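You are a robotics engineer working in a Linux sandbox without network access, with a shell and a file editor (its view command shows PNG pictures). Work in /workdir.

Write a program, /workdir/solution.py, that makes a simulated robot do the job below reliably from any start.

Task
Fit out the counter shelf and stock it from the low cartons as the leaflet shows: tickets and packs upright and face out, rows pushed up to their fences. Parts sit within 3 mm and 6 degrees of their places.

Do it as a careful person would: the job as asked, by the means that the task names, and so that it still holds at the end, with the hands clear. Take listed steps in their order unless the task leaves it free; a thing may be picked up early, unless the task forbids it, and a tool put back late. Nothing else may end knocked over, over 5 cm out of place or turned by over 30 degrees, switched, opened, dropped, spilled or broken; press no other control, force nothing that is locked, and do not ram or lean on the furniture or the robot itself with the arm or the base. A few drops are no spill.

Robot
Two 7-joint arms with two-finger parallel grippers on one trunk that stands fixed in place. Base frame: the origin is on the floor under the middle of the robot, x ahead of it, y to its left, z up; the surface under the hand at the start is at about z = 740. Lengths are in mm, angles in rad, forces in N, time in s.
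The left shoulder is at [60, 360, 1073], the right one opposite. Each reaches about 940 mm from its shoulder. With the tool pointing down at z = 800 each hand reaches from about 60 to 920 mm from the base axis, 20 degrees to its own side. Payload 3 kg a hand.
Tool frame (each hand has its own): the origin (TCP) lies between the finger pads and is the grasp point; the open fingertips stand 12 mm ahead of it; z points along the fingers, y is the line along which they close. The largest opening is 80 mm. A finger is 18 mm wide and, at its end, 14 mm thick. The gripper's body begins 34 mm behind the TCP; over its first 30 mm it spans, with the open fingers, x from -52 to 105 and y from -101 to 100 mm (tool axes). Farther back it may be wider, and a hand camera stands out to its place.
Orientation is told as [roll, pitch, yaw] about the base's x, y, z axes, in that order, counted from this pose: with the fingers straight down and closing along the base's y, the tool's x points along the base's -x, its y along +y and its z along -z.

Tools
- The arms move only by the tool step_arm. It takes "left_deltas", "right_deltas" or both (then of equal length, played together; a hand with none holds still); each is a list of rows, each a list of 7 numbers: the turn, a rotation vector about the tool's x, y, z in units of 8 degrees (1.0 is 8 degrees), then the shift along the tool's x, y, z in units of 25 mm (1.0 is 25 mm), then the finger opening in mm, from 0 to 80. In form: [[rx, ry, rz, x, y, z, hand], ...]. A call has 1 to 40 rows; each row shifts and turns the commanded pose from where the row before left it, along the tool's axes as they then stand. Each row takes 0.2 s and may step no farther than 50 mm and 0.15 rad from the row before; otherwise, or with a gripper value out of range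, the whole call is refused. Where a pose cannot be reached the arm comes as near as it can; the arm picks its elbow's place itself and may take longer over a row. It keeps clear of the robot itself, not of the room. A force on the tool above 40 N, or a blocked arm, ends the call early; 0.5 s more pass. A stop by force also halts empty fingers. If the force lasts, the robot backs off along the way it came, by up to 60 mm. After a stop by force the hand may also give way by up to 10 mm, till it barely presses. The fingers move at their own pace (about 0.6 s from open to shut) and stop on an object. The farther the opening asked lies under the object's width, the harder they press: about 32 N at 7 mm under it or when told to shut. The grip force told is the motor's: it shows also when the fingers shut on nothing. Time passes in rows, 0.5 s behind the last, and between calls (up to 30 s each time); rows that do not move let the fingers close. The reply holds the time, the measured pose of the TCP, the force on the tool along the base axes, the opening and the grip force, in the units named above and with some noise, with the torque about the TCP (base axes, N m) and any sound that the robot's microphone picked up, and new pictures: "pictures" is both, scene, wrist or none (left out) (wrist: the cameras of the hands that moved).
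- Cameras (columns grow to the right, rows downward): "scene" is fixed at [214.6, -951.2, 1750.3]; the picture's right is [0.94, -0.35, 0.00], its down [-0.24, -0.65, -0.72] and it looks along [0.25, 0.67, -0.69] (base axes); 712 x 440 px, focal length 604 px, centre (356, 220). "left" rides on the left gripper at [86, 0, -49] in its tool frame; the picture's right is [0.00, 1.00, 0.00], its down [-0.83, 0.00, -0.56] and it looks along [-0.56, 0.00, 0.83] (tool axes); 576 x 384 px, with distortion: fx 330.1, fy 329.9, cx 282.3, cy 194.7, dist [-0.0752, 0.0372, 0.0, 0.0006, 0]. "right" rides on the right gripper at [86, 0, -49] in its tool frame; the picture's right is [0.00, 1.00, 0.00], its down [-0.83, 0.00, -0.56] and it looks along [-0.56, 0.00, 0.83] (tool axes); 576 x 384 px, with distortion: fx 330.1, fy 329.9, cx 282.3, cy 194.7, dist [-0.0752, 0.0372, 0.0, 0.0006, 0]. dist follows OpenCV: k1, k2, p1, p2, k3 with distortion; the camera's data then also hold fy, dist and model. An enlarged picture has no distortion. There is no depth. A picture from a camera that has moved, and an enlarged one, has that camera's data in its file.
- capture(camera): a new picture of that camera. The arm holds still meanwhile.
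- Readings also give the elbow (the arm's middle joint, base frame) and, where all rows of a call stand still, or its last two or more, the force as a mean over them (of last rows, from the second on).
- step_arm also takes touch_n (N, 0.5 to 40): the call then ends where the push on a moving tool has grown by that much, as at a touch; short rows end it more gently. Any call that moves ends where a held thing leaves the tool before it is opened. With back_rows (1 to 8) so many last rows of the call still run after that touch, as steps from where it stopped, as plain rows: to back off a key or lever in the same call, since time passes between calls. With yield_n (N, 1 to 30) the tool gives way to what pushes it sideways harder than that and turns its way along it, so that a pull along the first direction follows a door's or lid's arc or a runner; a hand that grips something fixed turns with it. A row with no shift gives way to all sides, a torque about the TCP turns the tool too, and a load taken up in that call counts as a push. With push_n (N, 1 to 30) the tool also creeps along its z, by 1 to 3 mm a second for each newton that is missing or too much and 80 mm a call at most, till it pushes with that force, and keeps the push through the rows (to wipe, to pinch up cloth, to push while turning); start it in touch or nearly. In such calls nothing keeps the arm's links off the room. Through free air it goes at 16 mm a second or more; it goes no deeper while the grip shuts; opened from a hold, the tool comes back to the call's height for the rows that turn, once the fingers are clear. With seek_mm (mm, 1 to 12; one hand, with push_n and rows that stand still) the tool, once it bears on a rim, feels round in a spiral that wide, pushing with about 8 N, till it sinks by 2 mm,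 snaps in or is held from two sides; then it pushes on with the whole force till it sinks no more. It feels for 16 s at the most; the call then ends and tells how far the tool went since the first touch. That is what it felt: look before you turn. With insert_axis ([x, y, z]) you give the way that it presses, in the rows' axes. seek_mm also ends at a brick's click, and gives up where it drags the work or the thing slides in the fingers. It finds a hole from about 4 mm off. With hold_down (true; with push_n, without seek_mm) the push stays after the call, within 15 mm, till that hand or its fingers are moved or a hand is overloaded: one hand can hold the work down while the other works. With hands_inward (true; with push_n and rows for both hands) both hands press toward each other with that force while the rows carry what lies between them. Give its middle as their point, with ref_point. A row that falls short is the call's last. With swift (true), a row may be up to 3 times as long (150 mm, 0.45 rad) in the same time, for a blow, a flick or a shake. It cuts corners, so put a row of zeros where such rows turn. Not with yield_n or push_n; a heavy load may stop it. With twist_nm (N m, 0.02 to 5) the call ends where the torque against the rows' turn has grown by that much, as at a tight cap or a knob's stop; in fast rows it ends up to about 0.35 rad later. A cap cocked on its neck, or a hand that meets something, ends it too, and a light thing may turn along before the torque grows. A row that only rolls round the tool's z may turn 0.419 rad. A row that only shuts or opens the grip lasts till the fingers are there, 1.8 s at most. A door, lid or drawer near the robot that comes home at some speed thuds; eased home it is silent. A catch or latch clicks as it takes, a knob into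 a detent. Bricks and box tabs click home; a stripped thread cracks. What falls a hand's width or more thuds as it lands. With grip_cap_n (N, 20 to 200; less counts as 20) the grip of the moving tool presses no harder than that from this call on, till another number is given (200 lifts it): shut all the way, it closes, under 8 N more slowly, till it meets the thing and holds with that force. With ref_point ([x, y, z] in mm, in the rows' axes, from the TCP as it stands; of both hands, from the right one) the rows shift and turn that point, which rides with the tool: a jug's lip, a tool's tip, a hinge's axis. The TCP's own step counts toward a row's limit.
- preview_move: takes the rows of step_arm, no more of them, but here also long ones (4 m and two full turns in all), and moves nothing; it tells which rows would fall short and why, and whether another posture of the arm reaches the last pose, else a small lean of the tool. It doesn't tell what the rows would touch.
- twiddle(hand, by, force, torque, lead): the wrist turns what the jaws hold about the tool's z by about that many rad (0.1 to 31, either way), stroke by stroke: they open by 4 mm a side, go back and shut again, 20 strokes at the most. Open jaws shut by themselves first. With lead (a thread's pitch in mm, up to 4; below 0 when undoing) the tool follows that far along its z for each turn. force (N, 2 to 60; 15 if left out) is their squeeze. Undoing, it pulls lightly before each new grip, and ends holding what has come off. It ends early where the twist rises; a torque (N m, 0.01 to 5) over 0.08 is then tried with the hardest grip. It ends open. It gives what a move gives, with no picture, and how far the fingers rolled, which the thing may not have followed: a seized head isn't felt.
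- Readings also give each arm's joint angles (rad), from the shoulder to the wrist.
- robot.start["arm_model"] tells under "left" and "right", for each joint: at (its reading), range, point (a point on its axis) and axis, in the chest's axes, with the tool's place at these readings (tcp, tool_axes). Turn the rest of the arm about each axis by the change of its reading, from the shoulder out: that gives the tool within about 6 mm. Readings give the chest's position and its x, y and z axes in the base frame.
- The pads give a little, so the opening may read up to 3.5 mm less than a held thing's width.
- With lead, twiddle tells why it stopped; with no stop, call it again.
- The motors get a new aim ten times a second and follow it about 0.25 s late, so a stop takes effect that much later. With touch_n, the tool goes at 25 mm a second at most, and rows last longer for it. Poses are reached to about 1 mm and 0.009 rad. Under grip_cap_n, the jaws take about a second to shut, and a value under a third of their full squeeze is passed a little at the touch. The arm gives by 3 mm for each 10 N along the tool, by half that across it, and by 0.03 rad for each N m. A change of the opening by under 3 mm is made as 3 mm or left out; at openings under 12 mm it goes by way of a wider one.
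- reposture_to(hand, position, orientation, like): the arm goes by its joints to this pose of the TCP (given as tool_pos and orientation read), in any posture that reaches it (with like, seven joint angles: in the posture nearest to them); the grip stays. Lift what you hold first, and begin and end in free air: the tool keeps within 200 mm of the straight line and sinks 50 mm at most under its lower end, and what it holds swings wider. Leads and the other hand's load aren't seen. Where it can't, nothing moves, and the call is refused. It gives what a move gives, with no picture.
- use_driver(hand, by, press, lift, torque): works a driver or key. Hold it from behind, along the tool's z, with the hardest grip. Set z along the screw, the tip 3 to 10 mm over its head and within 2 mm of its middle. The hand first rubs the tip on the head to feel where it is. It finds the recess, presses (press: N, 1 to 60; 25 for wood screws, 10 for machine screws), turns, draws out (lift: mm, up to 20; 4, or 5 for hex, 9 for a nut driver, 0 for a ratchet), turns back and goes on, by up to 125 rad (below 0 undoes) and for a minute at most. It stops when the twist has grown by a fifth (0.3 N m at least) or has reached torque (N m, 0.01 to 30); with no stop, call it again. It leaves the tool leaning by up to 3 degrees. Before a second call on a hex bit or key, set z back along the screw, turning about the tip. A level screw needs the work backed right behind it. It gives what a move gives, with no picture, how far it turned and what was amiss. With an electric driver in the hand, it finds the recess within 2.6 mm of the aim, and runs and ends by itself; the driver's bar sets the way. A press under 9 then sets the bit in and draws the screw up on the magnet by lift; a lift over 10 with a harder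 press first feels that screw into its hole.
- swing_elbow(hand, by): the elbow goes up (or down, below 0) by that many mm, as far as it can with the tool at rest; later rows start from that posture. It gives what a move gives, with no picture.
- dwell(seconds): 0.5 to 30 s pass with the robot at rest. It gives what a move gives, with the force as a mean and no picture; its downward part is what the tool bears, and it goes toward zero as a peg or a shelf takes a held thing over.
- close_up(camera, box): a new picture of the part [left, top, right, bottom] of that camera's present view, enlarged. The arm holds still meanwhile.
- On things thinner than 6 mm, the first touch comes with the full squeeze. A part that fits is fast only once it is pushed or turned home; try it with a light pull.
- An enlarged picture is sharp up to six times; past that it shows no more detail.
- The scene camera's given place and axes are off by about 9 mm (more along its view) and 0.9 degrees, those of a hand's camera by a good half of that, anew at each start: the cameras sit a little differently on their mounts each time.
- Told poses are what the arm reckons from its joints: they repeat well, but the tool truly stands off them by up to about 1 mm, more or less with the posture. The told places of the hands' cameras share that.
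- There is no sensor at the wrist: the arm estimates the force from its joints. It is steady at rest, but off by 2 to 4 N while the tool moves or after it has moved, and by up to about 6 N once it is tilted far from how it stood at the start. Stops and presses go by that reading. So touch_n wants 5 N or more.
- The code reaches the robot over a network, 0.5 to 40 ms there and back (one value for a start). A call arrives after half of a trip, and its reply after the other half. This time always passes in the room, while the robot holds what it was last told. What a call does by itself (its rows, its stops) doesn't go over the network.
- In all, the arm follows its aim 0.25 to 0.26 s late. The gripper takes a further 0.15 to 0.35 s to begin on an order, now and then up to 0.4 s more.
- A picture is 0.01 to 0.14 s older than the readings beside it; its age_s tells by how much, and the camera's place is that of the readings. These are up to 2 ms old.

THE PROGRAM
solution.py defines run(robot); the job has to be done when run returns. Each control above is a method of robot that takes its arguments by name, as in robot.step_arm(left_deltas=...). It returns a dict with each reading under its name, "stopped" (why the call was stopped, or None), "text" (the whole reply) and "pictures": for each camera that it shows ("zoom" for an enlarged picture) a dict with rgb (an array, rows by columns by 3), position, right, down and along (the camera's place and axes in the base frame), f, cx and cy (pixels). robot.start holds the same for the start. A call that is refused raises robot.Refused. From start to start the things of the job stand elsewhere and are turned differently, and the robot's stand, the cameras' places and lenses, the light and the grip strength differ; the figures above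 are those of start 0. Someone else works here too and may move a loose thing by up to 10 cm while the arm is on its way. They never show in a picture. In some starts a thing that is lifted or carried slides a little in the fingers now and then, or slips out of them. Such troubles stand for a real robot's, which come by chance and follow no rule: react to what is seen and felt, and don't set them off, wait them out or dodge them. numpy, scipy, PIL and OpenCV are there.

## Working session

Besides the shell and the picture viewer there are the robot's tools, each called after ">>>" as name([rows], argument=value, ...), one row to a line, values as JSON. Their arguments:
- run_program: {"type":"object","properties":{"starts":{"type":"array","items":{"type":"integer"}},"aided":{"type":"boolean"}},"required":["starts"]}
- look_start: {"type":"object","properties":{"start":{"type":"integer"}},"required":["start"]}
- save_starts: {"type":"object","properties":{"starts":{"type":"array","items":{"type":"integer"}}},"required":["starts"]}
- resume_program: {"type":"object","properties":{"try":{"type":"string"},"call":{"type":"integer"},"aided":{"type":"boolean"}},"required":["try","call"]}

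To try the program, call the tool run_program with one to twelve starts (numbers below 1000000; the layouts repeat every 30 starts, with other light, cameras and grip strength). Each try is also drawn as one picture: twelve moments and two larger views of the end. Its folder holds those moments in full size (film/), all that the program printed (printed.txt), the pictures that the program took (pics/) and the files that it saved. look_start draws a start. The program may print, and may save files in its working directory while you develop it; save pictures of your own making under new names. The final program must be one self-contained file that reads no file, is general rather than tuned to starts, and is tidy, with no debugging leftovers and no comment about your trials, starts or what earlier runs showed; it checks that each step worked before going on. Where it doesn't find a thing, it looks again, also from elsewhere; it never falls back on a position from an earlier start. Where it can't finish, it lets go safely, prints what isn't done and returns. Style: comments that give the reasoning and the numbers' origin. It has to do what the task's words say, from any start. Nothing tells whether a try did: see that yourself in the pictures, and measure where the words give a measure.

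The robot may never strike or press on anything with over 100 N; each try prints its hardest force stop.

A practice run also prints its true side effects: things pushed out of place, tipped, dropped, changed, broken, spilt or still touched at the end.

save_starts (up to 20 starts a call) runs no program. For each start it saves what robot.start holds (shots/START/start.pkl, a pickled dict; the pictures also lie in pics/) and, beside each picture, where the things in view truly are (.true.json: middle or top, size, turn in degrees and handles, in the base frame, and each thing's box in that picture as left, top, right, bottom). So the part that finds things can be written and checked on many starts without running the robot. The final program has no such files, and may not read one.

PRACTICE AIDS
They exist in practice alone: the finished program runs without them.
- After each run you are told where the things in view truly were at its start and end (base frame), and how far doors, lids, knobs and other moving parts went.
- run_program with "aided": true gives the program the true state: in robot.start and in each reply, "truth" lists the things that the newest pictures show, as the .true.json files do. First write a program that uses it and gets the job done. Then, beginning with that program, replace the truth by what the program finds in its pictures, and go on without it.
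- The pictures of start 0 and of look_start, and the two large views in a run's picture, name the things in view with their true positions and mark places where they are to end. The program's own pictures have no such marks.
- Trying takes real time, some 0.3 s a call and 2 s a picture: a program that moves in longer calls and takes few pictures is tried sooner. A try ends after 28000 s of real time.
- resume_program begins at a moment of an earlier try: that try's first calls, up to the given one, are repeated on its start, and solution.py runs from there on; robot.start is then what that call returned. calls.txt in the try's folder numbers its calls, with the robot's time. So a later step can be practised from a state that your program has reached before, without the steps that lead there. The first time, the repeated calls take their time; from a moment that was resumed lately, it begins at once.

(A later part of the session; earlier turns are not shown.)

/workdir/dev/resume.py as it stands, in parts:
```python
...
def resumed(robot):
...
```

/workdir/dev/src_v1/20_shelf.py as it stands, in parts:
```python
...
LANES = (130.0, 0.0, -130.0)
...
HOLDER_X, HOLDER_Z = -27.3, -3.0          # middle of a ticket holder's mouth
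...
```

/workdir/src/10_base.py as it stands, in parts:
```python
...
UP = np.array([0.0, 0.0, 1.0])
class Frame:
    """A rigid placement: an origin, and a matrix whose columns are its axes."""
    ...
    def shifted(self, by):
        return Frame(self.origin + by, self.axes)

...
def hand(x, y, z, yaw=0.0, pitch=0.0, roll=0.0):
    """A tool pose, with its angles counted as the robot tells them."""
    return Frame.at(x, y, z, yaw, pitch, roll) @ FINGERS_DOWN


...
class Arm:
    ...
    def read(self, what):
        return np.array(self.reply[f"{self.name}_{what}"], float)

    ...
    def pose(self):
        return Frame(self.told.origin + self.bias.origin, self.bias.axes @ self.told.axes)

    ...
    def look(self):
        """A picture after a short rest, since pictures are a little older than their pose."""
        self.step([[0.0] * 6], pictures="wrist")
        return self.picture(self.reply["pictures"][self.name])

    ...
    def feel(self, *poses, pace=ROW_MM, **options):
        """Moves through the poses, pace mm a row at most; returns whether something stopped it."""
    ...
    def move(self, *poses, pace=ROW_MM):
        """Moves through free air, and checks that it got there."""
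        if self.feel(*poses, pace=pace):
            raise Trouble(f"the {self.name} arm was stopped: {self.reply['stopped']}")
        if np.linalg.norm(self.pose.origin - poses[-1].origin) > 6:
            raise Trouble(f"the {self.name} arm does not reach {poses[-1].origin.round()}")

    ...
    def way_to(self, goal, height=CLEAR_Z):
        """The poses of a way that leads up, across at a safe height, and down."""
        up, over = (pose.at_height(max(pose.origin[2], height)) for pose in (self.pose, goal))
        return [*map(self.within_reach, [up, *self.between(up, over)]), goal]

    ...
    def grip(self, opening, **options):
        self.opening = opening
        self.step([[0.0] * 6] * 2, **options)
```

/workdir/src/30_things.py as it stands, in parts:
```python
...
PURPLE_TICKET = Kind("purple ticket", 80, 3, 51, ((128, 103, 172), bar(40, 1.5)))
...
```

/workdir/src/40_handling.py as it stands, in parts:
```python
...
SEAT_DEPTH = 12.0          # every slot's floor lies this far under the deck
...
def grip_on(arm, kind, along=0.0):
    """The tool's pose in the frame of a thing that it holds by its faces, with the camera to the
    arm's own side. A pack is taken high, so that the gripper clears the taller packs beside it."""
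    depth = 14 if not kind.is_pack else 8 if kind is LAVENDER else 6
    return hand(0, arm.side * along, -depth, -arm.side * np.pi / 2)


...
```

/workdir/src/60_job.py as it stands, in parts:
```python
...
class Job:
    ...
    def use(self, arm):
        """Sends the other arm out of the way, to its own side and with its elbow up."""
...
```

```bash
cd /workdir && cat src/40_handling.py src/60_job.py
```

```text
# ---------------------------------------------------------------- taking and setting down

SEAT_DEPTH = 12.0          # every slot's floor lies this far under the deck
FINGER_GAP = 16.5          # a finger's thickness, and room to open a little
SAG = 15.0                 # a thing may have slid down this far and still be held
VIEW_HEIGHT = 155.0        # the longest thing just fills a picture from here
CARRY_PACE = 25.0          # mm a row

# What a hand holds: the tool's pose in the thing's frame, the opening, and where it came from.
Load = namedtuple("Load", "kind grip width home")


def grip_on(arm, kind, along=0.0):
    """The tool's pose in the frame of a thing that it holds by its faces, with the camera to the
    arm's own side. A pack is taken high, so that the gripper clears the taller packs beside it."""
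    depth = 14 if not kind.is_pack else 8 if kind is LAVENDER else 6
    return hand(0, arm.side * along, -depth, -arm.side * np.pi / 2)


def leaning(kind, angle):
    """A pack's frame, in its upright one, once it has rolled back by this angle on the rounded
    edge of its foot."""
    centre = np.array([kind.thickness / 2 - PACK_ROUNDING, 0, PACK_ROUNDING - kind.height])
    return Frame(centre + [PACK_ROUNDING * angle, 0, 0]) @ Frame.at(pitch=angle) @ Frame(-centre)


def inspect(arm, kind, frame, reach=(22, 40)):
    """An upright thing's frame, measured from straight above, where an error in its height does
    not shift it. None if no such thing stands within reach of the frame."""
    for _ in range(4):
        picture = arm.look_down(frame.origin + VIEW_HEIGHT * UP, wrap(frame.yaw, np.pi))
        score, seen = sightings(picture, kind, frame, reach, 0.15)[0]
        log('see', kind.name, arm.robot.n, round(score, 2), seen.origin, round(np.degrees(seen.yaw), 1), true_of(arm, kind, seen))
        off, frame = abs((frame.inverse() @ seen).origin), seen
        if off[0] < kind.thickness / 6 + 2 and off[1] < 8:
            break
    return frame if score > 0.35 and genuine(picture, kind, score, frame) else None


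def gauge(arm, kind, place):
    """How far a plate's top stands beside its place, and how far above it. The first shows from
    straight above; the second by how much the top shifts when it is seen from one side."""
    across, slopes = [], []
    for aside in (0, 60 * np.sign(place.axes[:, 0] @ (arm.shoulder + [550, 0, 0] - place.origin))):
        picture = arm.look_down(place([aside, 0, VIEW_HEIGHT]), wrap(place.yaw, np.pi))
        guess = place @ Frame([across[0] if across else 0, 0, 0])
        score, seen = sightings(picture, kind, guess, (7, 1), 0.03)[0]
        log('placed', arm.robot.n, round(score, 2), (place.inverse() @ seen).origin, true_of(arm, kind, seen))
        across.append((place.inverse() @ seen).origin[0])
        eye = place.inverse()(picture.eye)
        slopes.append((across[-1] - eye[0]) / eye[2])
    high = (across[1] - across[0]) / (slopes[1] - slopes[0])
    log('GAUGE', kind.name, round(across[0] - high * slopes[0], 1), round(high, 1))
    return across[0], 0


def take(arm, kind, frame, grip):
    """Grips an upright thing by its faces and eases it off its floor."""
    grasp = frame @ grip
    arm.opening = kind.thickness + 9
    arm.move(*arm.way_to(grasp.at_height(frame.origin[2] + 55), frame.origin[2] + 55))
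    arm.feel(grasp, touch_n=8)
    short = arm.pose.origin - grasp.origin
    if np.linalg.norm(short) > 4:
        raise Trouble("the fingers did not get round it")
    arm.grip(0, grip_cap_n=20 if kind.is_pack else 200)
    if abs(arm.width - kind.thickness) > 2:
        raise Trouble("the fingers did not close on it")
    arm.load = Load(kind, grip.shifted(short[2] * UP), arm.width, frame)
    arm.move(arm.pose.shifted(15 * UP), pace=5)


def carry(arm, place):
    """Lifts the load clear of everything that stands, and takes it across to above the place."""
    kind, grip = arm.load.kind, arm.load.grip
    tallest = DECK_Z + (kind.height if kind.is_pack else DIVIDER.height - SEAT_DEPTH)
    up, *across, _ = arm.way_to(place @ grip, tallest + SAG + kind.height + grip.origin[2])
    arm.move(up, pace=CARRY_PACE)
    arm.move(*across, pace=CARRY_PACE)


def lower(arm, place, *via):
    """Lowers the load till it bears on something; returns how far above its place that is."""
    goal = place @ arm.load.grip
    near = min(SAG, arm.pose.origin[2] - goal.origin[2] + 3)
    if not arm.feel(*(goal.shifted(shift) for shift in via), goal.shifted(near * UP), touch_n=7):
        arm.feel(goal.shifted(-4 * UP), pace=2, touch_n=5.5)
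    log('touch', arm.pose.origin - goal.origin)
    return arm.pose.origin[2] - goal.origin[2]


def let_go(arm):
    """Opens no wider than needed, so as to touch no neighbour, and rises clear."""
    arm.load = None
    arm.grip(min(80, max(12, arm.width + 3.2)))
    arm.move(arm.pose.shifted(42 * UP), pace=7)


def stand(arm, place, slack=0.0):
    """Sets the pack down, coming in from a little behind so as not to graze what is in front.
    If the row in front stands back by some slack, the pack's foot first shoves it up."""
    behind = place.shifted([slack, 0, 0])
    carry(arm, behind.shifted([3, 0, 0]))
    sag = lower(arm, behind, [3, 0, SAG + 10])
    if sag > SAG + 3:
        raise Trouble("something is in the way where it is to stand")
    if slack:
        skim = place.shifted((sag + 3) * UP) @ arm.load.grip
        arm.feel(arm.pose.shifted(3 * UP), skim.shifted([-1.5, 0, 0]), pace=2, touch_n=8)
        lower(arm, place)
    let_go(arm)


def slot_in(arm, place):
    """Lowers the plate into its slot. If it bears early it has met the rim, or it has slid in the
    fingers and is home already; feeling round for the slot settles both."""
    goal = place @ arm.load.grip
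    for attempt in range(2):
        aside = (arm.pose.origin - goal.origin) * [attempt, attempt, 0]
        start = arm.pose.origin[2] - goal.origin[2] + 3 * attempt
        if lower(arm, place.shifted(aside), start * UP) < 3:
            break
        held = arm.step([[0.0] * 6] * 3, push_n=8, seek_mm=3)
        high = arm.pose.origin[2] - goal.origin[2]
        log('SEEK', arm.pose.origin - goal.origin, held)
        if high < 3:
            break
    else:
        if not held or high > SAG + 3:
            raise Trouble("it did not go into its slot")
    let_go(arm)


def put_back(arm):
    """Returns the load to where it was taken from."""
    carry(arm, arm.load.home)
    lower(arm, arm.load.home)
    let_go(arm)


# ---------------------------------------------------------------- the job

FENCE_X = -2.1             # midway between the front rail and the deck
ATTEMPTS = 5

# A lavender pack is so tall that fingers cannot push it low enough: it would tip. So it is set
# down leaning back by this much, which makes room for the front finger, and rocks upright against
# the row as the fingers leave.
LEAN = np.radians(13)


class Job:
    def __init__(self, robot):
        self.arms = [Arm(robot, "left"), Arm(robot, "right")]
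        self.shelf = Frame.at(500, 40, DECK_Z)
        self.active, self.parked = None, set()
        self.known = {kind: [] for kind in KINDS}    # where things of each kind were seen to stand
        self.placed = {}                             # seat: the kind there, and its frame in the shelf's

    # ---- sharing the room between the arms

    def use(self, arm):
        """Sends the other arm out of the way, to its own side and with its elbow up."""
        for other in self.arms:
            if other is not arm and other not in self.parked:
                other.move(*other.way_to(hand(400, other.side * 620, 1050, -other.side * 0.8), 950))
                other.take_posture(ELBOW_UP)
                self.parked.add(other)
        self.parked.discard(arm)
        self.active = arm
        return arm

    def nearest(self, *places):
        return min(self.arms, key=lambda arm: max(map(arm.stretch, places)))

    def choose_grip(self, kind, frame, goal):
        """The arm and grip for a thing. A plate is taken off its middle, so that the camera sees
        past its end; a pack only where the arm would not reach it or its goal otherwise."""
        first = self.nearest(frame) if kind.is_pack else self.nearest(frame, goal)
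        alongs = np.array([0, 0.25, -0.25]) * kind.length if kind.is_pack else [max(0, kind.length / 2 - 60)]

        def drawbacks(way):
            arm, grip = way
            return not arm.reaches(frame @ grip), arm is not first, not arm.reaches(goal @ grip)

        return min(((arm, grip_on(arm, kind, along)) for along in alongs for arm in self.arms),
                   key=drawbacks)

    # ---- finding things

    def on_shelf(self, frame):
        x, y, _ = self.shelf.inverse()(frame.origin)
        return x > -40 and abs(y) < SHELF_HALF

    def survey(self, kind, shift):
        """Rough frames of all things of a kind, from high above the cartons or the rack."""
        found = []
        for x, y in ((40, 370), (40, -350)) if kind.is_pack else ((-135, 0),):
            middle = self.shelf @ Frame([x + shift[0], y + shift[1], 0])
            arm = self.use(self.nearest(middle))
            if kind.is_pack:
                picture = arm.look_down(middle.at_height(1150).origin)
                seen = sightings(picture, kind, middle.at_height(CARTON_Z + kind.height), (290, 130), 0.45, 4)
                found += [sighting for sighting in seen if genuine(picture, kind, *sighting)]
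            else:
                picture = arm.look_down(middle.at_height(1100).origin, arm.side * np.pi / 2)
                seen = sightings(picture, kind, middle.at_height(RACK_Z + kind.height), (110, 230), 0.15, 5)
                found += [sighting for sighting in seen if sighting[0] > 0.55 * seen[0][0]]
        return [frame for _, frame in found if not self.on_shelf(frame)]

    def fetch(self, kind, spot):
        """Finds a thing of this kind and takes it; returns the arm that holds it."""
        goal = self.shelf @ spot
        known = self.known[kind]
        for shift in (None, (0, 0), (-70, 70), (70, -70)):
            if shift:
                known += self.survey(kind, shift)
            # The front of a lane is the easiest to reach, so it gets the packs from farthest away.
            if kind.is_pack:
                known.sort(key=lambda frame: (not self.on_shelf(frame), -self.nearest(frame).stretch(goal)))
            elif kind in (DIVIDER, LONG_FENCE):
                known.sort(key=lambda frame: abs(frame.origin[1] - goal.origin[1]))
            while known:
                frame = known.pop(0)
                arm, grip = self.choose_grip(kind, goal if self.on_shelf(frame) else frame, goal)
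                frame = inspect(self.use(arm), kind, frame)
                if frame:
                    chosen, grip = self.choose_grip(kind, goal if self.on_shelf(frame) else frame, goal)
                    known.insert(0, frame)
                    if chosen is arm:
                        take(arm, kind, frame, grip)
                        known.pop(0)
                        return arm
        raise Trouble("it was not found")

    # ---- dividers, fences and tickets

    def fit(self, kind, x, y):
        seat = Frame([x, y, kind.height - SEAT_DEPTH])
        if (x, y) not in self.placed:
            arm = self.fetch(kind, seat)
            if kind is DIVIDER:
                seat = seat @ Frame.at(yaw=arm.side * np.pi / 2)
            # A divider ends at the back wall, so it comes down past the wall a little in front of it.
            hover = seat.shifted([-6.0 if kind is DIVIDER else 0, 0, SEAT_DEPTH + SAG])
            carry(arm, arm.shelf @ hover)
            if arm.feel(arm.shelf @ hover @ arm.load.grip, touch_n=8):
                raise Trouble("something is in the way of its slot")
            boxes = [other.box(arm.shelf @ place) for other, place in [*self.placed.values(), (kind, hover)]]
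            place = shelf_in(arm.look(), boxes) @ seat
            held(arm, kind, 'carried')
            slot_in(arm, place)
            self.placed[x, y] = kind, seat
        self.straighten(*self.placed[x, y])

    def straighten(self, kind, seat):
        """A slot has play, and a plate that is let go under strain tips over to one side of it.
        Gripping it once more stands it up; each further try is made a little to one side."""
        arm = self.active
        place = arm.shelf @ seat
        for shift in (0, 0.7, -0.7, 0.3, -0.3):
            lean, high = gauge(arm, kind, place)
            if abs(high) > 4 or abs(lean) > 8:
                raise Astray("it does not sit in its slot", place.origin)
            if abs(lean) < 2.6:
                return
            grasp = place @ grip_on(arm, kind).shifted([shift, 0, 0])
            arm.opening = 22
            arm.move(*arm.way_to(grasp.shifted(40 * UP), place.origin[2] + 50))
            if not arm.feel(grasp, touch_n=8):
                arm.grip(0, grip_cap_n=20)
            let_go(arm)
        raise Trouble("it leans in its slot")

    # ---- packs

    def check_row(self, arm, kind, seats):
        """How far the packs of a row stand off these seats."""
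        middle = arm.shelf(np.mean([seat.origin for seat in seats], 0))
        picture = arm.look_down(middle + VIEW_HEIGHT * UP)
        offsets = []
        for seat in seats:
            place = arm.shelf @ seat
            score, seen = sightings(picture, kind, place, (kind.thickness / 3, 8), 0.08)[0]
            off = place.inverse() @ seen
            log('row', arm.robot.n, round(score, 2), off.origin, round(np.degrees(off.yaw), 1))
            if score < 0.3 or abs(off.yaw) > 0.2:
                raise Astray("it does not stand in its row", place.origin)
            offsets.append(off.origin)
        lane(arm, kind)
        return np.array(offsets)

    def push(self, kind, seat, gap):
        """Pushes a pack up to its seat from behind, with the fingers spread and as low as the
        gripper's body allows. The hand leans back a little, so that only the tips touch."""
        back, y = seat.origin[0] + kind.thickness / 2, seat.origin[1]
        arm = self.use(self.nearest(self.shelf @ seat))

        def tips(x, z):
            return arm.shelf @ hand(x, y, z, 0, 0.14) @ Frame([-9, 0, -12])

        low, behind = kind.height - 43, back + gap + 4
        start = min(behind, DECK_DEPTH - 24)
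        arm.opening = 0.4 * kind.length
        arm.move(*arm.way_to(tips(behind, kind.height + 20)))
        way = [tips(behind, WALL_HEIGHT + 5), tips(start, WALL_HEIGHT + 5)] if start < behind else []
        down = tips(start - 4 * bool(way), low)
        if arm.feel(*way, down, touch_n=8) and arm.pose.origin[2] > down.origin[2] + 6:
            raise Trouble("the fingers did not get behind the row")
        arm.feel(tips(back + 0.3, low), pace=3, touch_n=8)
        log('pushed', arm.pose.origin - tips(back, low).origin)
        arm.move(tips(back + 3, low), tips(back + 6, kind.height + 15), pace=12)

    def stock(self, kind, x, y):
        seat = Frame([x, y, kind.height])
        row = [key for key, (other, _) in self.placed.items() if other is kind and key[0] < x]
        if (x, y) not in self.placed:
            slack = self.placed[row[-1]][1].origin[0] - row[-1][0] if row else 0
            spot = seat.shifted([slack + FINGER_GAP if row else 0, 0, 0])
            arm = self.fetch(kind, spot)
            if not arm.reaches(self.shelf @ spot @ arm.load.grip) and kind is not LAVENDER:
                # Too far for this arm: the other takes over from the right lane, which is still empty.
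                relay = arm.shelf @ Frame([kind.thickness / 2 + 8, LANES[2], kind.height])
                stand(arm, relay)
                self.known[kind].append(relay)
                arm = self.fetch(kind, spot)
            leant = arm.shelf @ seat.shifted([0.3 * len(row), 0, 0]) @ leaning(kind, LEAN)
            if kind is LAVENDER and row and not arm.excess(leant.shifted([slack + 3, 0, 0]) @ arm.load.grip):
                stand(arm, leant, slack)
                self.close_up(kind, [*row, (x, y)])
            else:
                stand(arm, arm.shelf @ spot.shifted([0 if row else 0.5, 0, 0]))
                self.placed[x, y] = kind, spot
        row.append((x, y))
        for _ in range(3):
            off = self.check_row(self.active, kind, [self.placed[key][1] for key in row])[-1]
            gap = self.placed[x, y][1].origin[0] + off[0] - x
            if gap < 2 or (kind is LAVENDER and len(row) < 4):
                return
            self.push(kind, seat, gap)
            self.close_up(kind, row)
        raise Trouble("its row is not pushed up to the fence")

    def close_up(self, kind, row):
        self.placed.update({key: (kind, Frame([*key, kind.height])) for key in row})

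    def steps(self):
        yield from ((self.fit, DIVIDER, 75.0, y) for y in GROOVES)
        for kind, y in zip((LONG_FENCE, SHORT_FENCE, LONG_FENCE), LANES):
            yield self.fit, kind, FENCE_X, y
        for kind, y in zip(TICKETS, LANES):
            yield self.fit, kind, HOLDER_X, y
        for kind, y, count in zip(PACKS, LANES, (3, 3, 4)):
            yield from ((self.stock, kind, (i + 0.5) * kind.thickness, y) for i in range(count))

    def run(self):
        for arm in self.arms:
            calibrate(self.use(arm))
            self.shelf = arm.shelf
        for step, kind, *where in self.steps():
            for attempt in range(3):
                log('=====', kind.name, where)
                try:
                    step(kind, *where)
                    break
                except Trouble as trouble:
                    print(self.arms[0].robot.n, kind.name, where, trouble); log('TROUBLE', trouble)
                    arm = self.active
                    if isinstance(trouble, Astray):
                        if not collect(self, arm, kind, trouble.near) or 'slipped' not in str(trouble):
                            return
                    elif arm.load:
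                        self.known[kind].insert(0, arm.load.home)
                        put_back(arm)
                    else:
                        let_go(arm)
            else:
                return
        self.use(None)


def run(robot):
    Job(robot).run()
```

```bash
cd /workdir && cat dev/debug.py dev/resume.py dev/x.sh dev/exp6.py dev/load.py dev/mo.py dev/calls.sh dev/last.py dev/moved.py; ls runs/021_start4 runs/021_start4/* | head -40; nproc; free -g
```

```text
# ---- development wrapper (not part of the final program)
import pickle as _pk, time as _tm
np.set_printoptions(precision=2, suppress=True, linewidth=200)
_LOG = []
def log(*a):
    if not _LOG: _LOG.append(open('log.txt', 'w'))
    print(*a, file=_LOG[0], flush=True)
class Spy:
    def __init__(s, robot):
        s.r = robot; s.start = robot.start; s.Refused = robot.Refused; s.n = 0; s.truth = robot.start.get('truth')
    def __getattr__(s, name):
        f = getattr(s.r, name)
        def g(**k):
            r = f(**k); s.n += 1
            if r.get('truth'): s.truth = r['truth']
            if name == 'step_arm':
                for h in ('left', 'right'):
                    if h + '_deltas' in k:
                        o = {a: b for a, b in k.items() if 'deltas' not in a}
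                        extra = [l for l in r['text'].split('\n') if not l.startswith(('left_', 'right_', 'chest', 'clock', 'left joints', 'right joints', 'head', 'stops so'))]
                        log(f"   #{s.n} t{r['clock']} {h[0]} n{len(k[h+'_deltas'])} {r[h+'_tool_pos']} {r[h+'_orientation']} F{r[h+'_contact_force']} w{r[h+'_grip_width']}/{k[h+'_deltas'][-1][6]:.0f} g{r[h+'_grip_force']}", o or '', ' '.join(extra)[:230])
            else: log(f"   #{s.n} {name}", r.get(k.get('hand','')+'_joint angles'))
            return r
        return g
_look = Arm.look
def _look2(self):
    p = _look(self); keep(p); return p
def keep(p, data=None):
    a = p.arm
    data = dict(data or a.reply['pictures'][a.name]); data['rgb'] = cv2.imencode('.png', np.asarray(data['rgb'], np.uint8))[1]
    _pk.dump(dict(pic=data, arm=a.name, mount=a.mount, bleed=getattr(a, 'bleed', 0.2), shelf=a.shelf and (a.shelf.origin, a.shelf.axes), truth=a.robot.truth,
                  read={k: v for k, v in a.reply.items() if k not in ('pictures', 'text', 'truth')}), open(f'p{a.robot.n:03d}.pkl', 'wb'))
Arm.look = _look2

_NAMES={'divider':'lane','long fence':'long','short fence':'short'}
def _true(arm, kind, near):
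    nm=_NAMES.get(kind.name,kind.name.split()[0])
    T=[t for t in (arm.robot.truth or []) if t['name'].startswith(nm) and np.linalg.norm(t['centre']-near)<60]
    return min(T,key=lambda t:np.linalg.norm(t['centre']-near)) if T else None
def true_of(arm, kind, frame):
    c=frame([0,0,-kind.height/2]); t=_true(arm,kind,c)
    return t and f"err {c-t['centre']} yaw {t['yaw']+90} tilt {t['tilt']}"
def held(arm, kind, tag):
    f=arm.pose@arm.load.grip.inverse()@Frame([0,0,-kind.height/2]); t=_true(arm,kind,f.origin)
    log('HELD',tag,arm.robot.n,kind.name,t and f"{f.inverse()(t['centre'])} tilt {t['tilt']}")
def lane(arm, kind):
    log('LANE',[(x['name'][:3],arm.shelf.inverse()(x['centre']).round(1).tolist(),x['yaw'],x['tilt']) for x in arm.robot.truth or [] if x['name'][:4]==kind.name[:4] and abs(x['centre'][1]-arm.shelf.origin[1])<200])
def collect(job, arm, kind, near):
    nm=_NAMES.get(kind.name,kind.name.split()[0]); n0=arm.robot.n; T={}
    def see(eye):
        try: arm.look_down(np.array(eye,float))
        except Trouble as e: log('LOOKFAIL',e)
        for t in arm.robot.truth or []:
            if t['name'].startswith(nm): T[tuple(t['centre'])]=t
    for dx,dy in ((0,0),(110,0),(-110,0)): see([near[0]+dx,near[1]+dy,1080])
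    others=[f([0,0,-kind.height/2]) for f in job.known[kind]]+[(job.shelf@p)([0,0,-kind.height/2]) for k,p in job.placed if k is kind]
    C=[t for t in T.values() if t['tilt']>8 or all(np.linalg.norm(t['centre']-o)>9 for o in others)]
    _pk.dump(dict(kind=kind.name,near=near,n0=n0,n1=arm.robot.n,known={k.name:[(f.origin,f.axes) for f in v] for k,v in job.known.items()},placed=[(k.name,p.origin,p.axes) for k,p in job.placed]),open(f'state{n0}.pk','wb'))
    if not C: print('  SLIP',n0,kind.name,near.round(),'not in truth'); c=near; t=None
    else:
        t=min(C,key=lambda t:np.linalg.norm((t['centre']-near)[:2])); c=t['centre']
        print('  SLIP',n0,kind.name,near.round(),'->',t['centre'],t['yaw'],'tilt',t['tilt'],t['foot_top_z'])
    if t and t['tilt']<8 and t['foot_top_z'][0]<749:
        job.known[kind].insert(0,Frame.at(c[0],c[1],c[2]+kind.height/2,np.radians(t['yaw']+90))); return True
    for dx,dy in ((0,0),(90,0),(-90,0),(0,60),(0,-60)): see([c[0]+dx,c[1]+dy,1000])
_run=run
def run(robot): _run(Spy(robot))
# ---- resume harness: RESUME=(run dir, call) set before this file
import glob as _gl
def resumed(robot):
    robot = Spy(robot)
    pics = {}
    for h in ('left', 'right'):
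        r = robot.r.capture(camera=h); pics[h] = r['pictures'][h]
    robot.start = dict(robot.start); robot.start.update({k: v for k, v in r.items() if k != 'pictures'}); robot.start['pictures'] = pics
    robot.n = RESUME[1] + 2
    job = Job(robot)
    for f in sorted(_gl.glob(f'/workdir/runs/{RESUME[0]}/p*.pkl')):
        k = _pk.load(open(f, 'rb')); a = job.arms[k['arm'] == 'right']
        if k['shelf']: a.mount, a.bleed, a.shelf = k['mount'], k['bleed'], Frame(*k['shelf'])
    for a in job.arms: a.opening = min(80, a.width) if a.read('grip_force') < 5 else 0
    job.shelf = job.arms[1].shelf
    return job
#!/bin/sh
# x.sh EXPFILE : build an experiment
cd /workdir; cat src/*.py dev/debug.py dev/resume.py $1 > solution.py; python3 -m py_compile solution.py
RESUME=('017_start48',222)
def run(robot):
    job=resumed(robot); arm=job.use(job.arms[1]); kind=PURPLE_TICKET
    seat=Frame([HOLDER_X,LANES[2],kind.height-SEAT_DEPTH]); goal=arm.shelf@seat@grip_on(arm,kind)
    def tilt():
        arm.look(); t=[t for t in arm.robot.truth if t['name'].startswith('purple')]
        return t and (t[0]['centre'][0],t[0]['tilt'])
    arm.opening=22
    arm.move(*arm.way_to(goal.shifted(35*UP)))
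    for mode in ('press','lift','relax'):
      out=[]
      for dx in (-1.5,-0.8,0,0.8,1.5,2.2):
        arm.opening=22
        arm.move(goal.shifted([dx,0,35])); arm.move(goal.shifted([dx,0,0]),pace=12)
        arm.grip(0,grip_cap_n=200)
        arm.move(goal.shifted([dx,0,4])); arm.feel(goal.shifted([dx,0,-4]),pace=2,touch_n=6)
        if mode=='lift': arm.move(goal.shifted([dx,0,1.0]))
        if mode=='relax': arm.grip(0,grip_cap_n=20); arm.grip(3.5); arm.grip(6.5)
        f=arm.force; p=arm.pose.origin-goal.origin
        arm.grip(12); arm.move(arm.pose.shifted(35*UP),pace=12)
        print(mode,dx,p.round(1),f,tilt())
import pickle,glob,sys,types
import numpy as np,cv2
np.set_printoptions(precision=2,suppress=True,linewidth=200)
for f in sorted(glob.glob('/workdir/src/*.py')): exec(compile(open(f).read(),f,'exec'))
def load(d,n):
    k=pickle.load(open(f'{d}/p{int(n):03d}.pkl','rb')); data=dict(k['pic']); data['rgb']=cv2.imdecode(data['rgb'],1)
    a=types.SimpleNamespace(name=k['arm'],side=1 if k['arm']=='left' else -1,mount=k['mount'],bleed=k['bleed'],shelf=k['shelf'] and Frame(*k['shelf']),width=k['read'][k['arm']+'_grip_width'],white=k.get('white',np.ones(3)))
    p=Picture(data,a); p.k=k; return p
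def index(d): return pickle.load(open(d+'/index.pk','rb'))
def sheet(ims,cols,name='view/a.jpg'):
    h=max(i.shape[0] for i in ims); w=max(i.shape[1] for i in ims)
    ims=[np.pad(np.clip(i if i.ndim==3 else np.dstack([i]*3),0,255).astype(np.uint8),((0,h-i.shape[0]+2),(0,w-i.shape[1]+2),(0,0))) for i in ims]
    while len(ims)%cols: ims.append(0*ims[0])
    cv2.imwrite(name,np.vstack([np.hstack(ims[i:i+cols]) for i in range(0,len(ims),cols)])[...,::-1],[1,92])
import sys,glob,cv2,pickle,numpy as np
d=sys.argv[1]; cols=int(sys.argv[2]); ims=[]
for n in sys.argv[3:]:
    if '/' in n: d=n; continue
    im=cv2.imdecode(pickle.load(open(f'{d}/p{int(n):03d}.pkl','rb'))['pic']['rgb'],1); im=cv2.resize(im[::-1,::-1,::-1],(576,384)).copy(); cv2.putText(im,n,(5,375),0,.7,(0,255,255),2); ims.append(im)
while len(ims)%cols: ims.append(0*ims[0])
cv2.imwrite('view/a.jpg',np.vstack([np.hstack(ims[i:i+cols]) for i in range(0,len(ims),cols)]),[1,92])
#!/bin/sh
# calls.sh RUN from to
awk -v a=$2 -v b=$3 '/^   #/{n=substr($1,2)+0} n>=a&&n<=b' /workdir/runs/$1/log.txt | sed "s/; the commanded pose.*//; s/head pan.*\]//; s/the force on the tool changed by as much as was asked/TOUCH/; s/{'pictures': 'wrist'}/PIC/; s/, /,/g; s/^ *//" | cut -c1-${4:-230}
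import sys,glob,pickle
for d in sys.argv[1:]:
    L={}
    for f in sorted(glob.glob(d+'/p*.pkl')):
        k=pickle.load(open(f,'rb'))
        for t in k['truth'] or []:
            if 'pack' not in t['name'] and t['foot_top_z'][0]>753: 
                e=L.setdefault((t['name'][:6],round(t['centre'][1]/40)),[]); v=(t['centre'][0 if 'div' not in t['name'] else 1],t['tilt'])
                if not e or e[-1][1:]!=v: e.append((f[-7:-4],*v))
    print(d)
    for k,v in L.items():
        if max(x[2] for x in v)>2: print('  ',k,' '.join(f'{a}:{b:.0f}/{c}' for a,b,c in v))
import sys,glob,pickle,json,numpy as np
for d in sys.argv[1:]:
    s=int(d.split('start')[1])%30; L={}
    for f in glob.glob(f'shots/{s}/pics/*.true.json'):
        j=json.load(open(f)); j=j if isinstance(j,list) else j['things']
        for t in j: L[tuple(t['centre'])]=t
    seen=set(); out=[]
    for f in sorted(glob.glob(d+'/p*.pkl')):
        k=pickle.load(open(f,'rb'))
        for t in k['truth'] or []:
            if t['foot_top_z'][0]<748:
                dd=min(np.linalg.norm(np.subtract(t['centre'],c)) for c,u in L.items() if u['name']==t['name']) if any(u['name']==t['name'] for u in L.values()) else 0
                key=(t['name'],round(dd/8))
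                if dd>8 and key not in seen: seen.add(key); out.append(f"{f[-7:-4]} {t['name'][:8]} {dd:.0f} yaw{t['yaw']} t{t['tilt']}")
    print(d,out)
runs/021_start4/calls.txt
runs/021_start4/film.png
runs/021_start4/log.txt
runs/021_start4/p004.pkl
runs/021_start4/p006.pkl
runs/021_start4/p008.pkl
runs/021_start4/p010.pkl
runs/021_start4/p012.pkl
runs/021_start4/p016.pkl
runs/021_start4/p018.pkl
runs/021_start4/p020.pkl
runs/021_start4/p022.pkl
runs/021_start4/p024.pkl
runs/021_start4/p028.pkl
runs/021_start4/p030.pkl
runs/021_start4/p038.pkl
runs/021_start4/p044.pkl
runs/021_start4/p046.pkl
runs/021_start4/p048.pkl
runs/021_start4/p056.pkl
runs/021_start4/p062.pkl
runs/021_start4/p064.pkl
runs/021_start4/p068.pkl
runs/021_start4/p070.pkl
runs/021_start4/p078.pkl
runs/021_start4/p084.pkl
runs/021_start4/p086.pkl
runs/021_start4/p088.pkl
runs/021_start4/p096.pkl
runs/021_start4/p102.pkl
runs/021_start4/p104.pkl
runs/021_start4/p108.pkl
runs/021_start4/p110.pkl
runs/021_start4/p118.pkl
runs/021_start4/p124.pkl
runs/021_start4/p126.pkl
runs/021_start4/p133.pkl
runs/021_start4/p135.pkl
runs/021_start4/p137.pkl
runs/021_start4/p139.pkl
2
               total        used        free      shared  buff/cache   available
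Mem:               3           0           3           0           0           3
Swap:              0           0           0
```

View /workdir/start0/pics/000_scene.png

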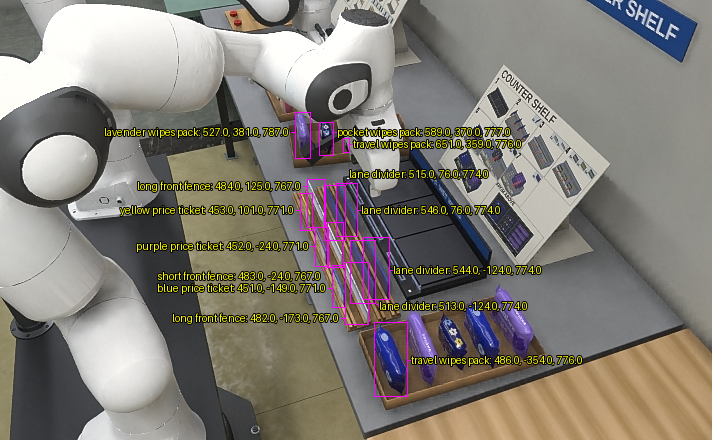

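```bash
cd /workdir && cat dev/ik.py | head -60; cat > dev/exp8.py <<'EOF'
RESUME=('017_start48',222)
def run(robot):
    job=resumed(robot); arm=job.use(job.arms[1]); kind=PURPLE_TICKET
    seat=Frame([HOLDER_X,LANES[2],kind.height-SEAT_DEPTH]); goal=arm.shelf@seat@grip_on(arm,kind)
    def tilt():
        arm.look(); t=[t for t in arm.robot.truth if t['name'].startswith('purple')]
        return t and (t[0]['centre'][0],t[0]['tilt'])
    arm.opening=22
    arm.move(*arm.way_to(goal.shifted(35*UP)))
    for gap in (1.0,2.0):
      for dx in (-1.5,-0.8,0,0.8,1.5,2.2):
        arm.opening=22
        arm.move(goal.shifted([dx,0,35])); arm.move(goal.shifted([dx,0,0]),pace=12)
        arm.grip(0,grip_cap_n=200)
        arm.move(goal.shifted([dx,0,4])); arm.feel(goal.shifted([dx,0,-4]),pace=2,touch_n=6)
        arm.grip(12); arm.move(goal.shifted([dx,0,35]),pace=12)
        a=tilt()
        arm.opening=22
        arm.move(goal.shifted([dx,0,36]));arm.move(goal.shifted([dx,0,19]),pace=12)
        arm.grip(3+gap); w=arm.width; arm.grip(12); arm.move(goal.shifted([dx,0,35]),pace=12)
        print(gap,dx,a,w,tilt())
    # the gripper seen by the other hand
    l,r=job.arms
    r.opening=40
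    r.move(*r.way_to(hand(480,-60,1000,0),950))
    job.parked=set()
    for i,(py,yaw) in enumerate(((0,0),(0,np.pi/2))):
        r.move(hand(480,-60,1000,yaw))
        if i==0: l.move(hand(480,230,1030,-np.pi/2,-1.2)); l.move(hand(480,200,1000,-np.pi/2,-1.5))
        p=l.look(); print(l.robot.n, l.read('joint angles'), r.pose.origin)
EOF
dev/x.sh dev/exp8.py
```

```text
exec(open('dev/load.py').read())
M=pickle.load(open('shots/0/start.pkl','rb'))['arm_model']
def fk(m,q):
    T=Frame([0,0,1072.8]); el=None
    for i in range(7):
        p=np.array(m['point'][i]); 
        if i==3: el=T(p)
        T=T@Frame(p)@Frame.twist([0,0,0,*(np.array(m['axis'][i])*(q[i]-m['at'][i]))])@Frame(-p)
    return T@Frame(m['tcp'],np.transpose(m['tool_axes'])),el
def ik(m,goal,q0,fix=None):
    lo,hi=np.transpose(m['range'])
    def r(q):
        e=goal.inverse()@fk(m,q)[0]
        return np.r_[e.origin/200,Rotation.from_matrix(e.axes).as_rotvec(),[(q[fix[0]]-fix[1])] if fix else []]
    s=least_squares(r,np.clip(q0,lo+.01,hi-.01),bounds=(lo,hi)); return s.x,np.abs(s.fun).max()
if __name__=='__main__':
  for z in (862,799,925):
    q=np.array([1.3,-.8,-1.2,2.8,-.9,.8,-.7]); print(z)
    for j5 in np.arange(-0.8,-2.5,-.2):
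        q,e=ik(M['right'],hand(304,-281,z,np.pi/2),q,(4,j5)); print('  ',q,round(e,3),fk(M['right'],q)[1].round())
```

>>> resume_program(try="017_start48", call=222, aided=true)

```text
start 48: the program crashed; ended at 498 s after 91 calls; force stops 1, the hardest at 43 N; side effects: lanes fence lilac is still touched; picture: runs/022_start48/film.png
truly, at the start (base frame, mm): lane divider middle [340.0, 195.0, 774.0], turned -91.0 degrees; lane divider middle [338.0, -5.0, 774.0], turned -91.0 degrees; lane divider middle [371.0, 195.0, 774.0], turned -91.0 degrees; lane divider middle [369.0, -5.0, 774.0], turned -91.0 degrees; long front fence middle [310.0, 245.0, 767.0], turned -91.0 degrees; blue price ticket middle [276.0, -29.0, 771.0], turned -91.0 degrees; short front fence middle [308.0, 96.0, 767.0], turned -91.0 degrees; yellow price ticket middle [279.0, 221.0, 771.0], turned -91.0 degrees; long front fence middle [306.0, -53.0, 767.0], turned -91.0 degrees; purple price ticket middle [277.0, 96.0, 771.0], turned -91.0 degrees; lavender wipes pack middle [367.0, 439.0, 787.0], turned -85.0 degrees; pocket wipes pack middle [429.0, 443.0, 777.0], turned -88.0 degrees; travel wipes pack middle [492.0, 447.0, 776.0], turned -85.0 degrees; lavender wipes pack middle [555.0, 451.0, 787.0], turned 93.0 degrees; pocket wipes pack middle [618.0, 455.0, 777.0], turned -84.0 degrees; travel wipes pack middle [359.0, -244.0, 776.0], turned -85.0 degrees
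truly, at the end (base frame, mm): lane divider middle [542.0, 304.0, 784.0], turned 0.0 degrees; lane divider middle [543.0, -104.0, 784.0], turned -180.0 degrees; lane divider middle [543.0, 156.0, 784.0], turned 0.0 degrees; lane divider middle [541.0, 44.0, 784.0], turned 0.0 degrees; long front fence middle [465.0, 231.0, 777.0], turned -90.0 degrees; blue price ticket middle [440.0, 230.0, 782.0], turned -90.0 degrees; short front fence middle [465.0, 100.0, 777.0], turned -90.0 degrees; yellow price ticket middle [440.0, 100.0, 781.0], turned -90.0 degrees; long front fence middle [466.0, -30.0, 777.0], turned -90.0 degrees; purple price ticket middle [441.0, -29.0, 782.0], turned -90.0 degrees; lavender wipes pack middle [367.0, 439.0, 787.0], turned -85.0 degrees; pocket wipes pack middle [429.0, 443.0, 777.0], turned -88.0 degrees; travel wipes pack middle [492.0, 447.0, 776.0], turned -85.0 degrees; lavender wipes pack middle [555.0, 451.0, 787.0], turned 93.0 degrees; pocket wipes pack middle [618.0, 455.0, 777.0], turned -84.0 degrees; travel wipes pack middle [359.0, -244.0, 776.0], turned -85.0 degrees
1.0 -1.5 (442.0, 6) 4.1 (438.0, 6)
1.0 -0.8 (440.0, 0) 4.1 (440.0, 1)
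1.0 0 (441.0, 2) 4.1 (438.0, 4)
1.0 0.8 (440.0, 0) 4.1 (440.0, 0)
1.0 1.5 (441.0, 2) 4.1 (442.0, 6)
1.0 2.2 (441.0, 2) 4.1 (441.0, 3)
Traceback (most recent call last):
  File "solution.py", line 1154, in run
    arm.move(goal.shifted([dx,0,35])); arm.move(goal.shifted([dx,0,0]),pace=12)
                                       ~~~~~~~~^^^^^^^^^^^^^^^^^^^^^^^^^^^^^^^^
  File "solution.py", line 242, in move
    raise Trouble(f"the {self.name} arm was stopped: {self.reply['stopped']}")
<run_path>.Trouble: the right arm was stopped: stopped in row 3 (right hand): the force on the tool passed its limit at 43 N (the readings are from after the stop); the commanded pose is now the measured one
```

```bash
cd /workdir && python3 dev/last.py runs/021_start{20,30,37,38,39,41,46} | grep -v "lane d" | cut -c1-170; grep -n "===== blue" runs/021_start37/log.txt; awk '/===== blue/,/===== yellow/' runs/021_start37/log.txt | sed "s/; the commanded pose.*//; s/the force on the tool changed by as much as was asked/TOUCH/; s/{'pictures': 'wrist'}/PIC/; s/, /,/g; s/^ *//" | cut -c1-190 | sed -n '8,50p'
```

```text
runs/021_start20
   ('long f', 2) 129:465/0 378:464/2 398:464/4
   ('long f', -4) 180:465/0 265:466/3 274:466/4 311:464/4 319:465/0 327:466/3 338:466/4 509:465/0 525:464/2 553:464/4
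   ('purple', -4) 242:439/1 249:442/6 283:438/6 294:438/5 303:439/2 338:440/0
runs/021_start30
   ('long f', 3) 125:616/0 131:615/0 311:614/4
   ('short ', 0) 145:616/0 151:615/0 353:614/4
   ('long f', -3) 165:615/0 171:614/4 180:615/0 415:614/4
runs/021_start37
   ('long f', 6) 118:516/0 124:515/0 195:516/4 287:515/0 323:514/4
   ('short ', 2) 138:514/0 144:515/0 232:516/4 349:515/0 385:514/4
   ('blue p', 6) 180:490/0 186:492/6 195:492/4 204:490/0
   ('yellow', 3) 224:492/5 241:491/3
runs/021_start38
   ('long f', 4) 118:515/0 279:514/3 301:514/4
   ('short ', 1) 139:515/1 146:515/0 343:514/4
   ('long f', -2) 160:514/0 166:516/4 175:515/0 435:514/4
runs/021_start39
   ('long f', 4) 179:564/0 185:565/0 339:564/2 375:564/4
   ('short ', 1) 199:565/0 275:565/1 283:566/4 401:565/0 417:564/4
   ('long f', -2) 219:565/0 479:564/4
   ('yellow', 1) 261:540/0 267:542/6 292:540/0
runs/021_start41
   ('long f', 7) 118:615/0 306:614/4
   ('short ', 4) 138:614/0 144:615/0 374:614/4
   ('long f', 0) 156:615/0 162:614/4 171:616/4 180:615/0 434:614/4
runs/021_start46
   ('long f', 4) 118:465/0 199:466/2 207:466/4 348:465/0 364:464/4
   ('short ', 1) 141:465/0 438:464/4
   ('long f', -2) 163:465/0 271:464/2 295:466/3 306:466/4 486:465/2 500:465/0 516:464/4
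   ('blue p', 4) 185:439/0 191:438/5 216:439/2
   ('purple', -2) 256:440/0 263:438/6 306:442/6 324:440/1
217:===== blue ticket [-27.3, 130.0]
see blue ticket 172 0.68 [349.84 -23.7  797.  ] -0.2 err [ 1.84  1.3  -0.5 ] yaw 0.0 tilt 2
#173 t324.7 l n7 [350.1,-25.2,851.4] [0.0,-0.002,-1.574] F[0.2,-0.5,-1.0] w12.3/12 g0.0  
#174 t328.0 l n2 [348.9,-24.3,782.0] [0.0,0.0,-1.576] F[0.4,0.2,-0.7] w12.3/12 g0.1 {'touch_n': 8} 
#175 t329.3 l n2 [348.8,-24.3,782.0] [0.0,0.0,-1.574] F[-0.8,0.2,-0.7] w3.0/0 g36.9 {'grip_cap_n': 200} 
#176 t330.6 l n4 [349.2,-24.9,797.4] [0.0,0.0,-1.576] F[-0.3,1.5,-1.0] w3.0/0 g36.3  
#177 t331.7 l n3 [349.6,-24.2,862.8] [-0.002,0.002,-1.574] F[-0.3,-0.2,-0.7] w3.0/0 g37.0  
#178 t335.0 l n14 [489.5,230.4,863.0] [0.0,0.0,-1.574] F[-0.7,-0.7,-0.9] w3.0/0 g37.1  
#179 t337.2 l n1 [490.3,230.0,819.4] [0.0,0.0,-1.576] F[-3.5,1.5,-1.5] w3.0/0 g37.5 {'touch_n': 8} 
#180 t338.0 l n1 [490.4,230.2,819.4] [0.0,0.0,-1.576] F[-3.4,1.5,-1.7] w3.0/0 g37.1 PIC 
HELD carried 180 blue ticket [-0.83 -1.67  0.28] tilt 0
#181 t339.2 l n2 [489.3,230.6,807.0] [-0.007,-0.005,-1.565] F[-1.0,1.5,-1.3] w3.0/0 g36.5 {'touch_n': 7} 
#182 t341.9 l n10 [490.1,230.6,791.8] [-0.002,0.002,-1.576] F[-2.0,0.5,-0.1] w3.0/0 g36.9 {'touch_n': 5.5} stopped in row 10 (left hand): TOUCH
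touch [ 0.26  0.44 -0.95]
#183 t343.2 l n2 [490.1,230.6,791.8] [-0.002,0.0,-1.576] F[-1.1,0.7,-0.3] w12.0/12 g0.0  
#184 t345.1 l n7 [490.6,230.9,833.8] [-0.002,0.0,-1.574] F[-0.7,1.1,-1.9] w12.0/12 g0.2  
#185 t347.2 l n8 [492.4,183.6,875.4] [0.005,0.597,-1.565] F[-2.3,2.2,-0.3] w80.1/80 g0.0  
#186 t348.0 l n1 [492.4,184.0,875.3] [0.003,0.595,-1.565] F[-2.2,2.3,-0.4] w80.1/80 g0.1 PIC 
placed 186 0.72 [ 4.38 -0.58  0.  ] err [2.92 1.33 0.77] yaw 0.0 tilt 6
#187 t349.3 l n4 [552.7,184.2,875.5] [0.0,0.6,-1.571] F[-1.2,1.1,-2.8] w80.1/80 g0.0  
#188 t350.0 l n1 [552.7,184.1,875.4] [0.0,0.6,-1.572] F[0.1,0.8,-2.6] w80.1/80 g0.0 PIC 
placed 188 0.74 [ 4.91 -0.42  0.  ] err [3.45 1.49 0.77] yaw 0.0 tilt 6
GAUGE blue ticket 4.4 -1.4
#189 t353.0 l n7 [490.5,230.5,833.1] [-0.002,-0.004,-1.569] F[-1.7,-0.2,1.4] w21.9/22 g0.0  
#190 t355.1 l n1 [489.3,231.1,792.5] [-0.002,-0.002,-1.571] F[0.5,-0.3,0.7] w21.9/22 g0.1 {'touch_n': 8} 
#191 t357.7 l n2 [489.6,231.1,792.5] [-0.003,0.002,-1.574] F[-0.1,1.2,0.2] w3.0/0 g18.4 {'grip_cap_n': 20} 
#192 t359.0 l n2 [489.7,231.1,792.5] [-0.003,0.002,-1.574] F[-0.5,1.1,0.0] w12.0/12 g0.1  
#193 t360.9 l n7 [489.7,230.9,834.6] [-0.003,0.002,-1.574] F[-1.3,0.5,-1.1] w12.0/12 g0.0  
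#194 t363.0 l n8 [492.9,184.3,876.0] [-0.003,0.6,-1.572] F[-2.7,0.6,-0.9] w79.8/80 g0.0  
#195 t363.7 l n1 [492.7,184.7,875.5] [-0.005,0.599,-1.573] F[-2.4,2.1,-0.8] w79.8/80 g0.1 PIC 
placed 195 0.73 [ 3.06 -0.59  0.  ] err [1.61 1.31 0.77] yaw 0.0 tilt 4
#196 t365.1 l n4 [551.8,183.5,875.9] [-0.005,0.599,-1.573] F[-0.5,1.4,-1.6] w79.8/80 g0.1  
#197 t365.8 l n1 [552.4,184.0,875.5] [-0.005,0.599,-1.573] F[-0.5,1.1,-1.3] w79.8/80 g0.0 PIC 
placed 197 0.76 [ 3.57 -0.12  0.  ] err [2.12 1.79 0.77] yaw 0.0 tilt 4
GAUGE blue ticket 3.1 -1.3
#198 t369.9 l n7 [491.1,230.8,832.6] [0.001,-0.004,-1.576] F[0.1,2.2,-0.9] w22.2/22 g0.1  
#199 t372.0 l n1 [489.6,230.5,793.2] [0.002,-0.001,-1.569] F[-2.0,-0.1,2.5] w21.9/22 g0.1 {'touch_n': 8} 
#200 t373.7 l n2 [490.4,231.0,792.8] [-0.002,0.002,-1.569] F[1.1,-0.8,0.0] w3.0/0 g18.3 {'grip_cap_n': 20} 
#201 t375.0 l n2 [490.4,231.0,792.8] [-0.002,0.002,-1.569] F[1.3,-1.0,-0.3] w12.0/12 g0.0  
#202 t376.9 l n7 [489.8,231.0,834.4] [-0.004,0.002,-1.569] F[-0.1,1.4,-0.8] w12.0/12 g0.1  
#203 t379.2 l n8 [492.3,183.8,875.7] [0.007,0.601,-1.567] F[-1.5,2.7,-1.4] w80.1/80 g0.0  
#204 t379.9 l n1 [492.2,183.9,875.8] [0.007,0.599,-1.568] F[-1.4,2.7,-1.3] w80.1/80 g0.1 PIC 
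placed 204 0.66 [ 0.21 -1.29  0.  ] err [0.76 0.62 0.77] yaw 0.0 tilt 0
#205 t381.3 l n4 [552.3,184.3,875.6] [-0.003,0.598,-1.569] F[-2.2,0.9,-1.0] w80.1/80 g0.0  
```

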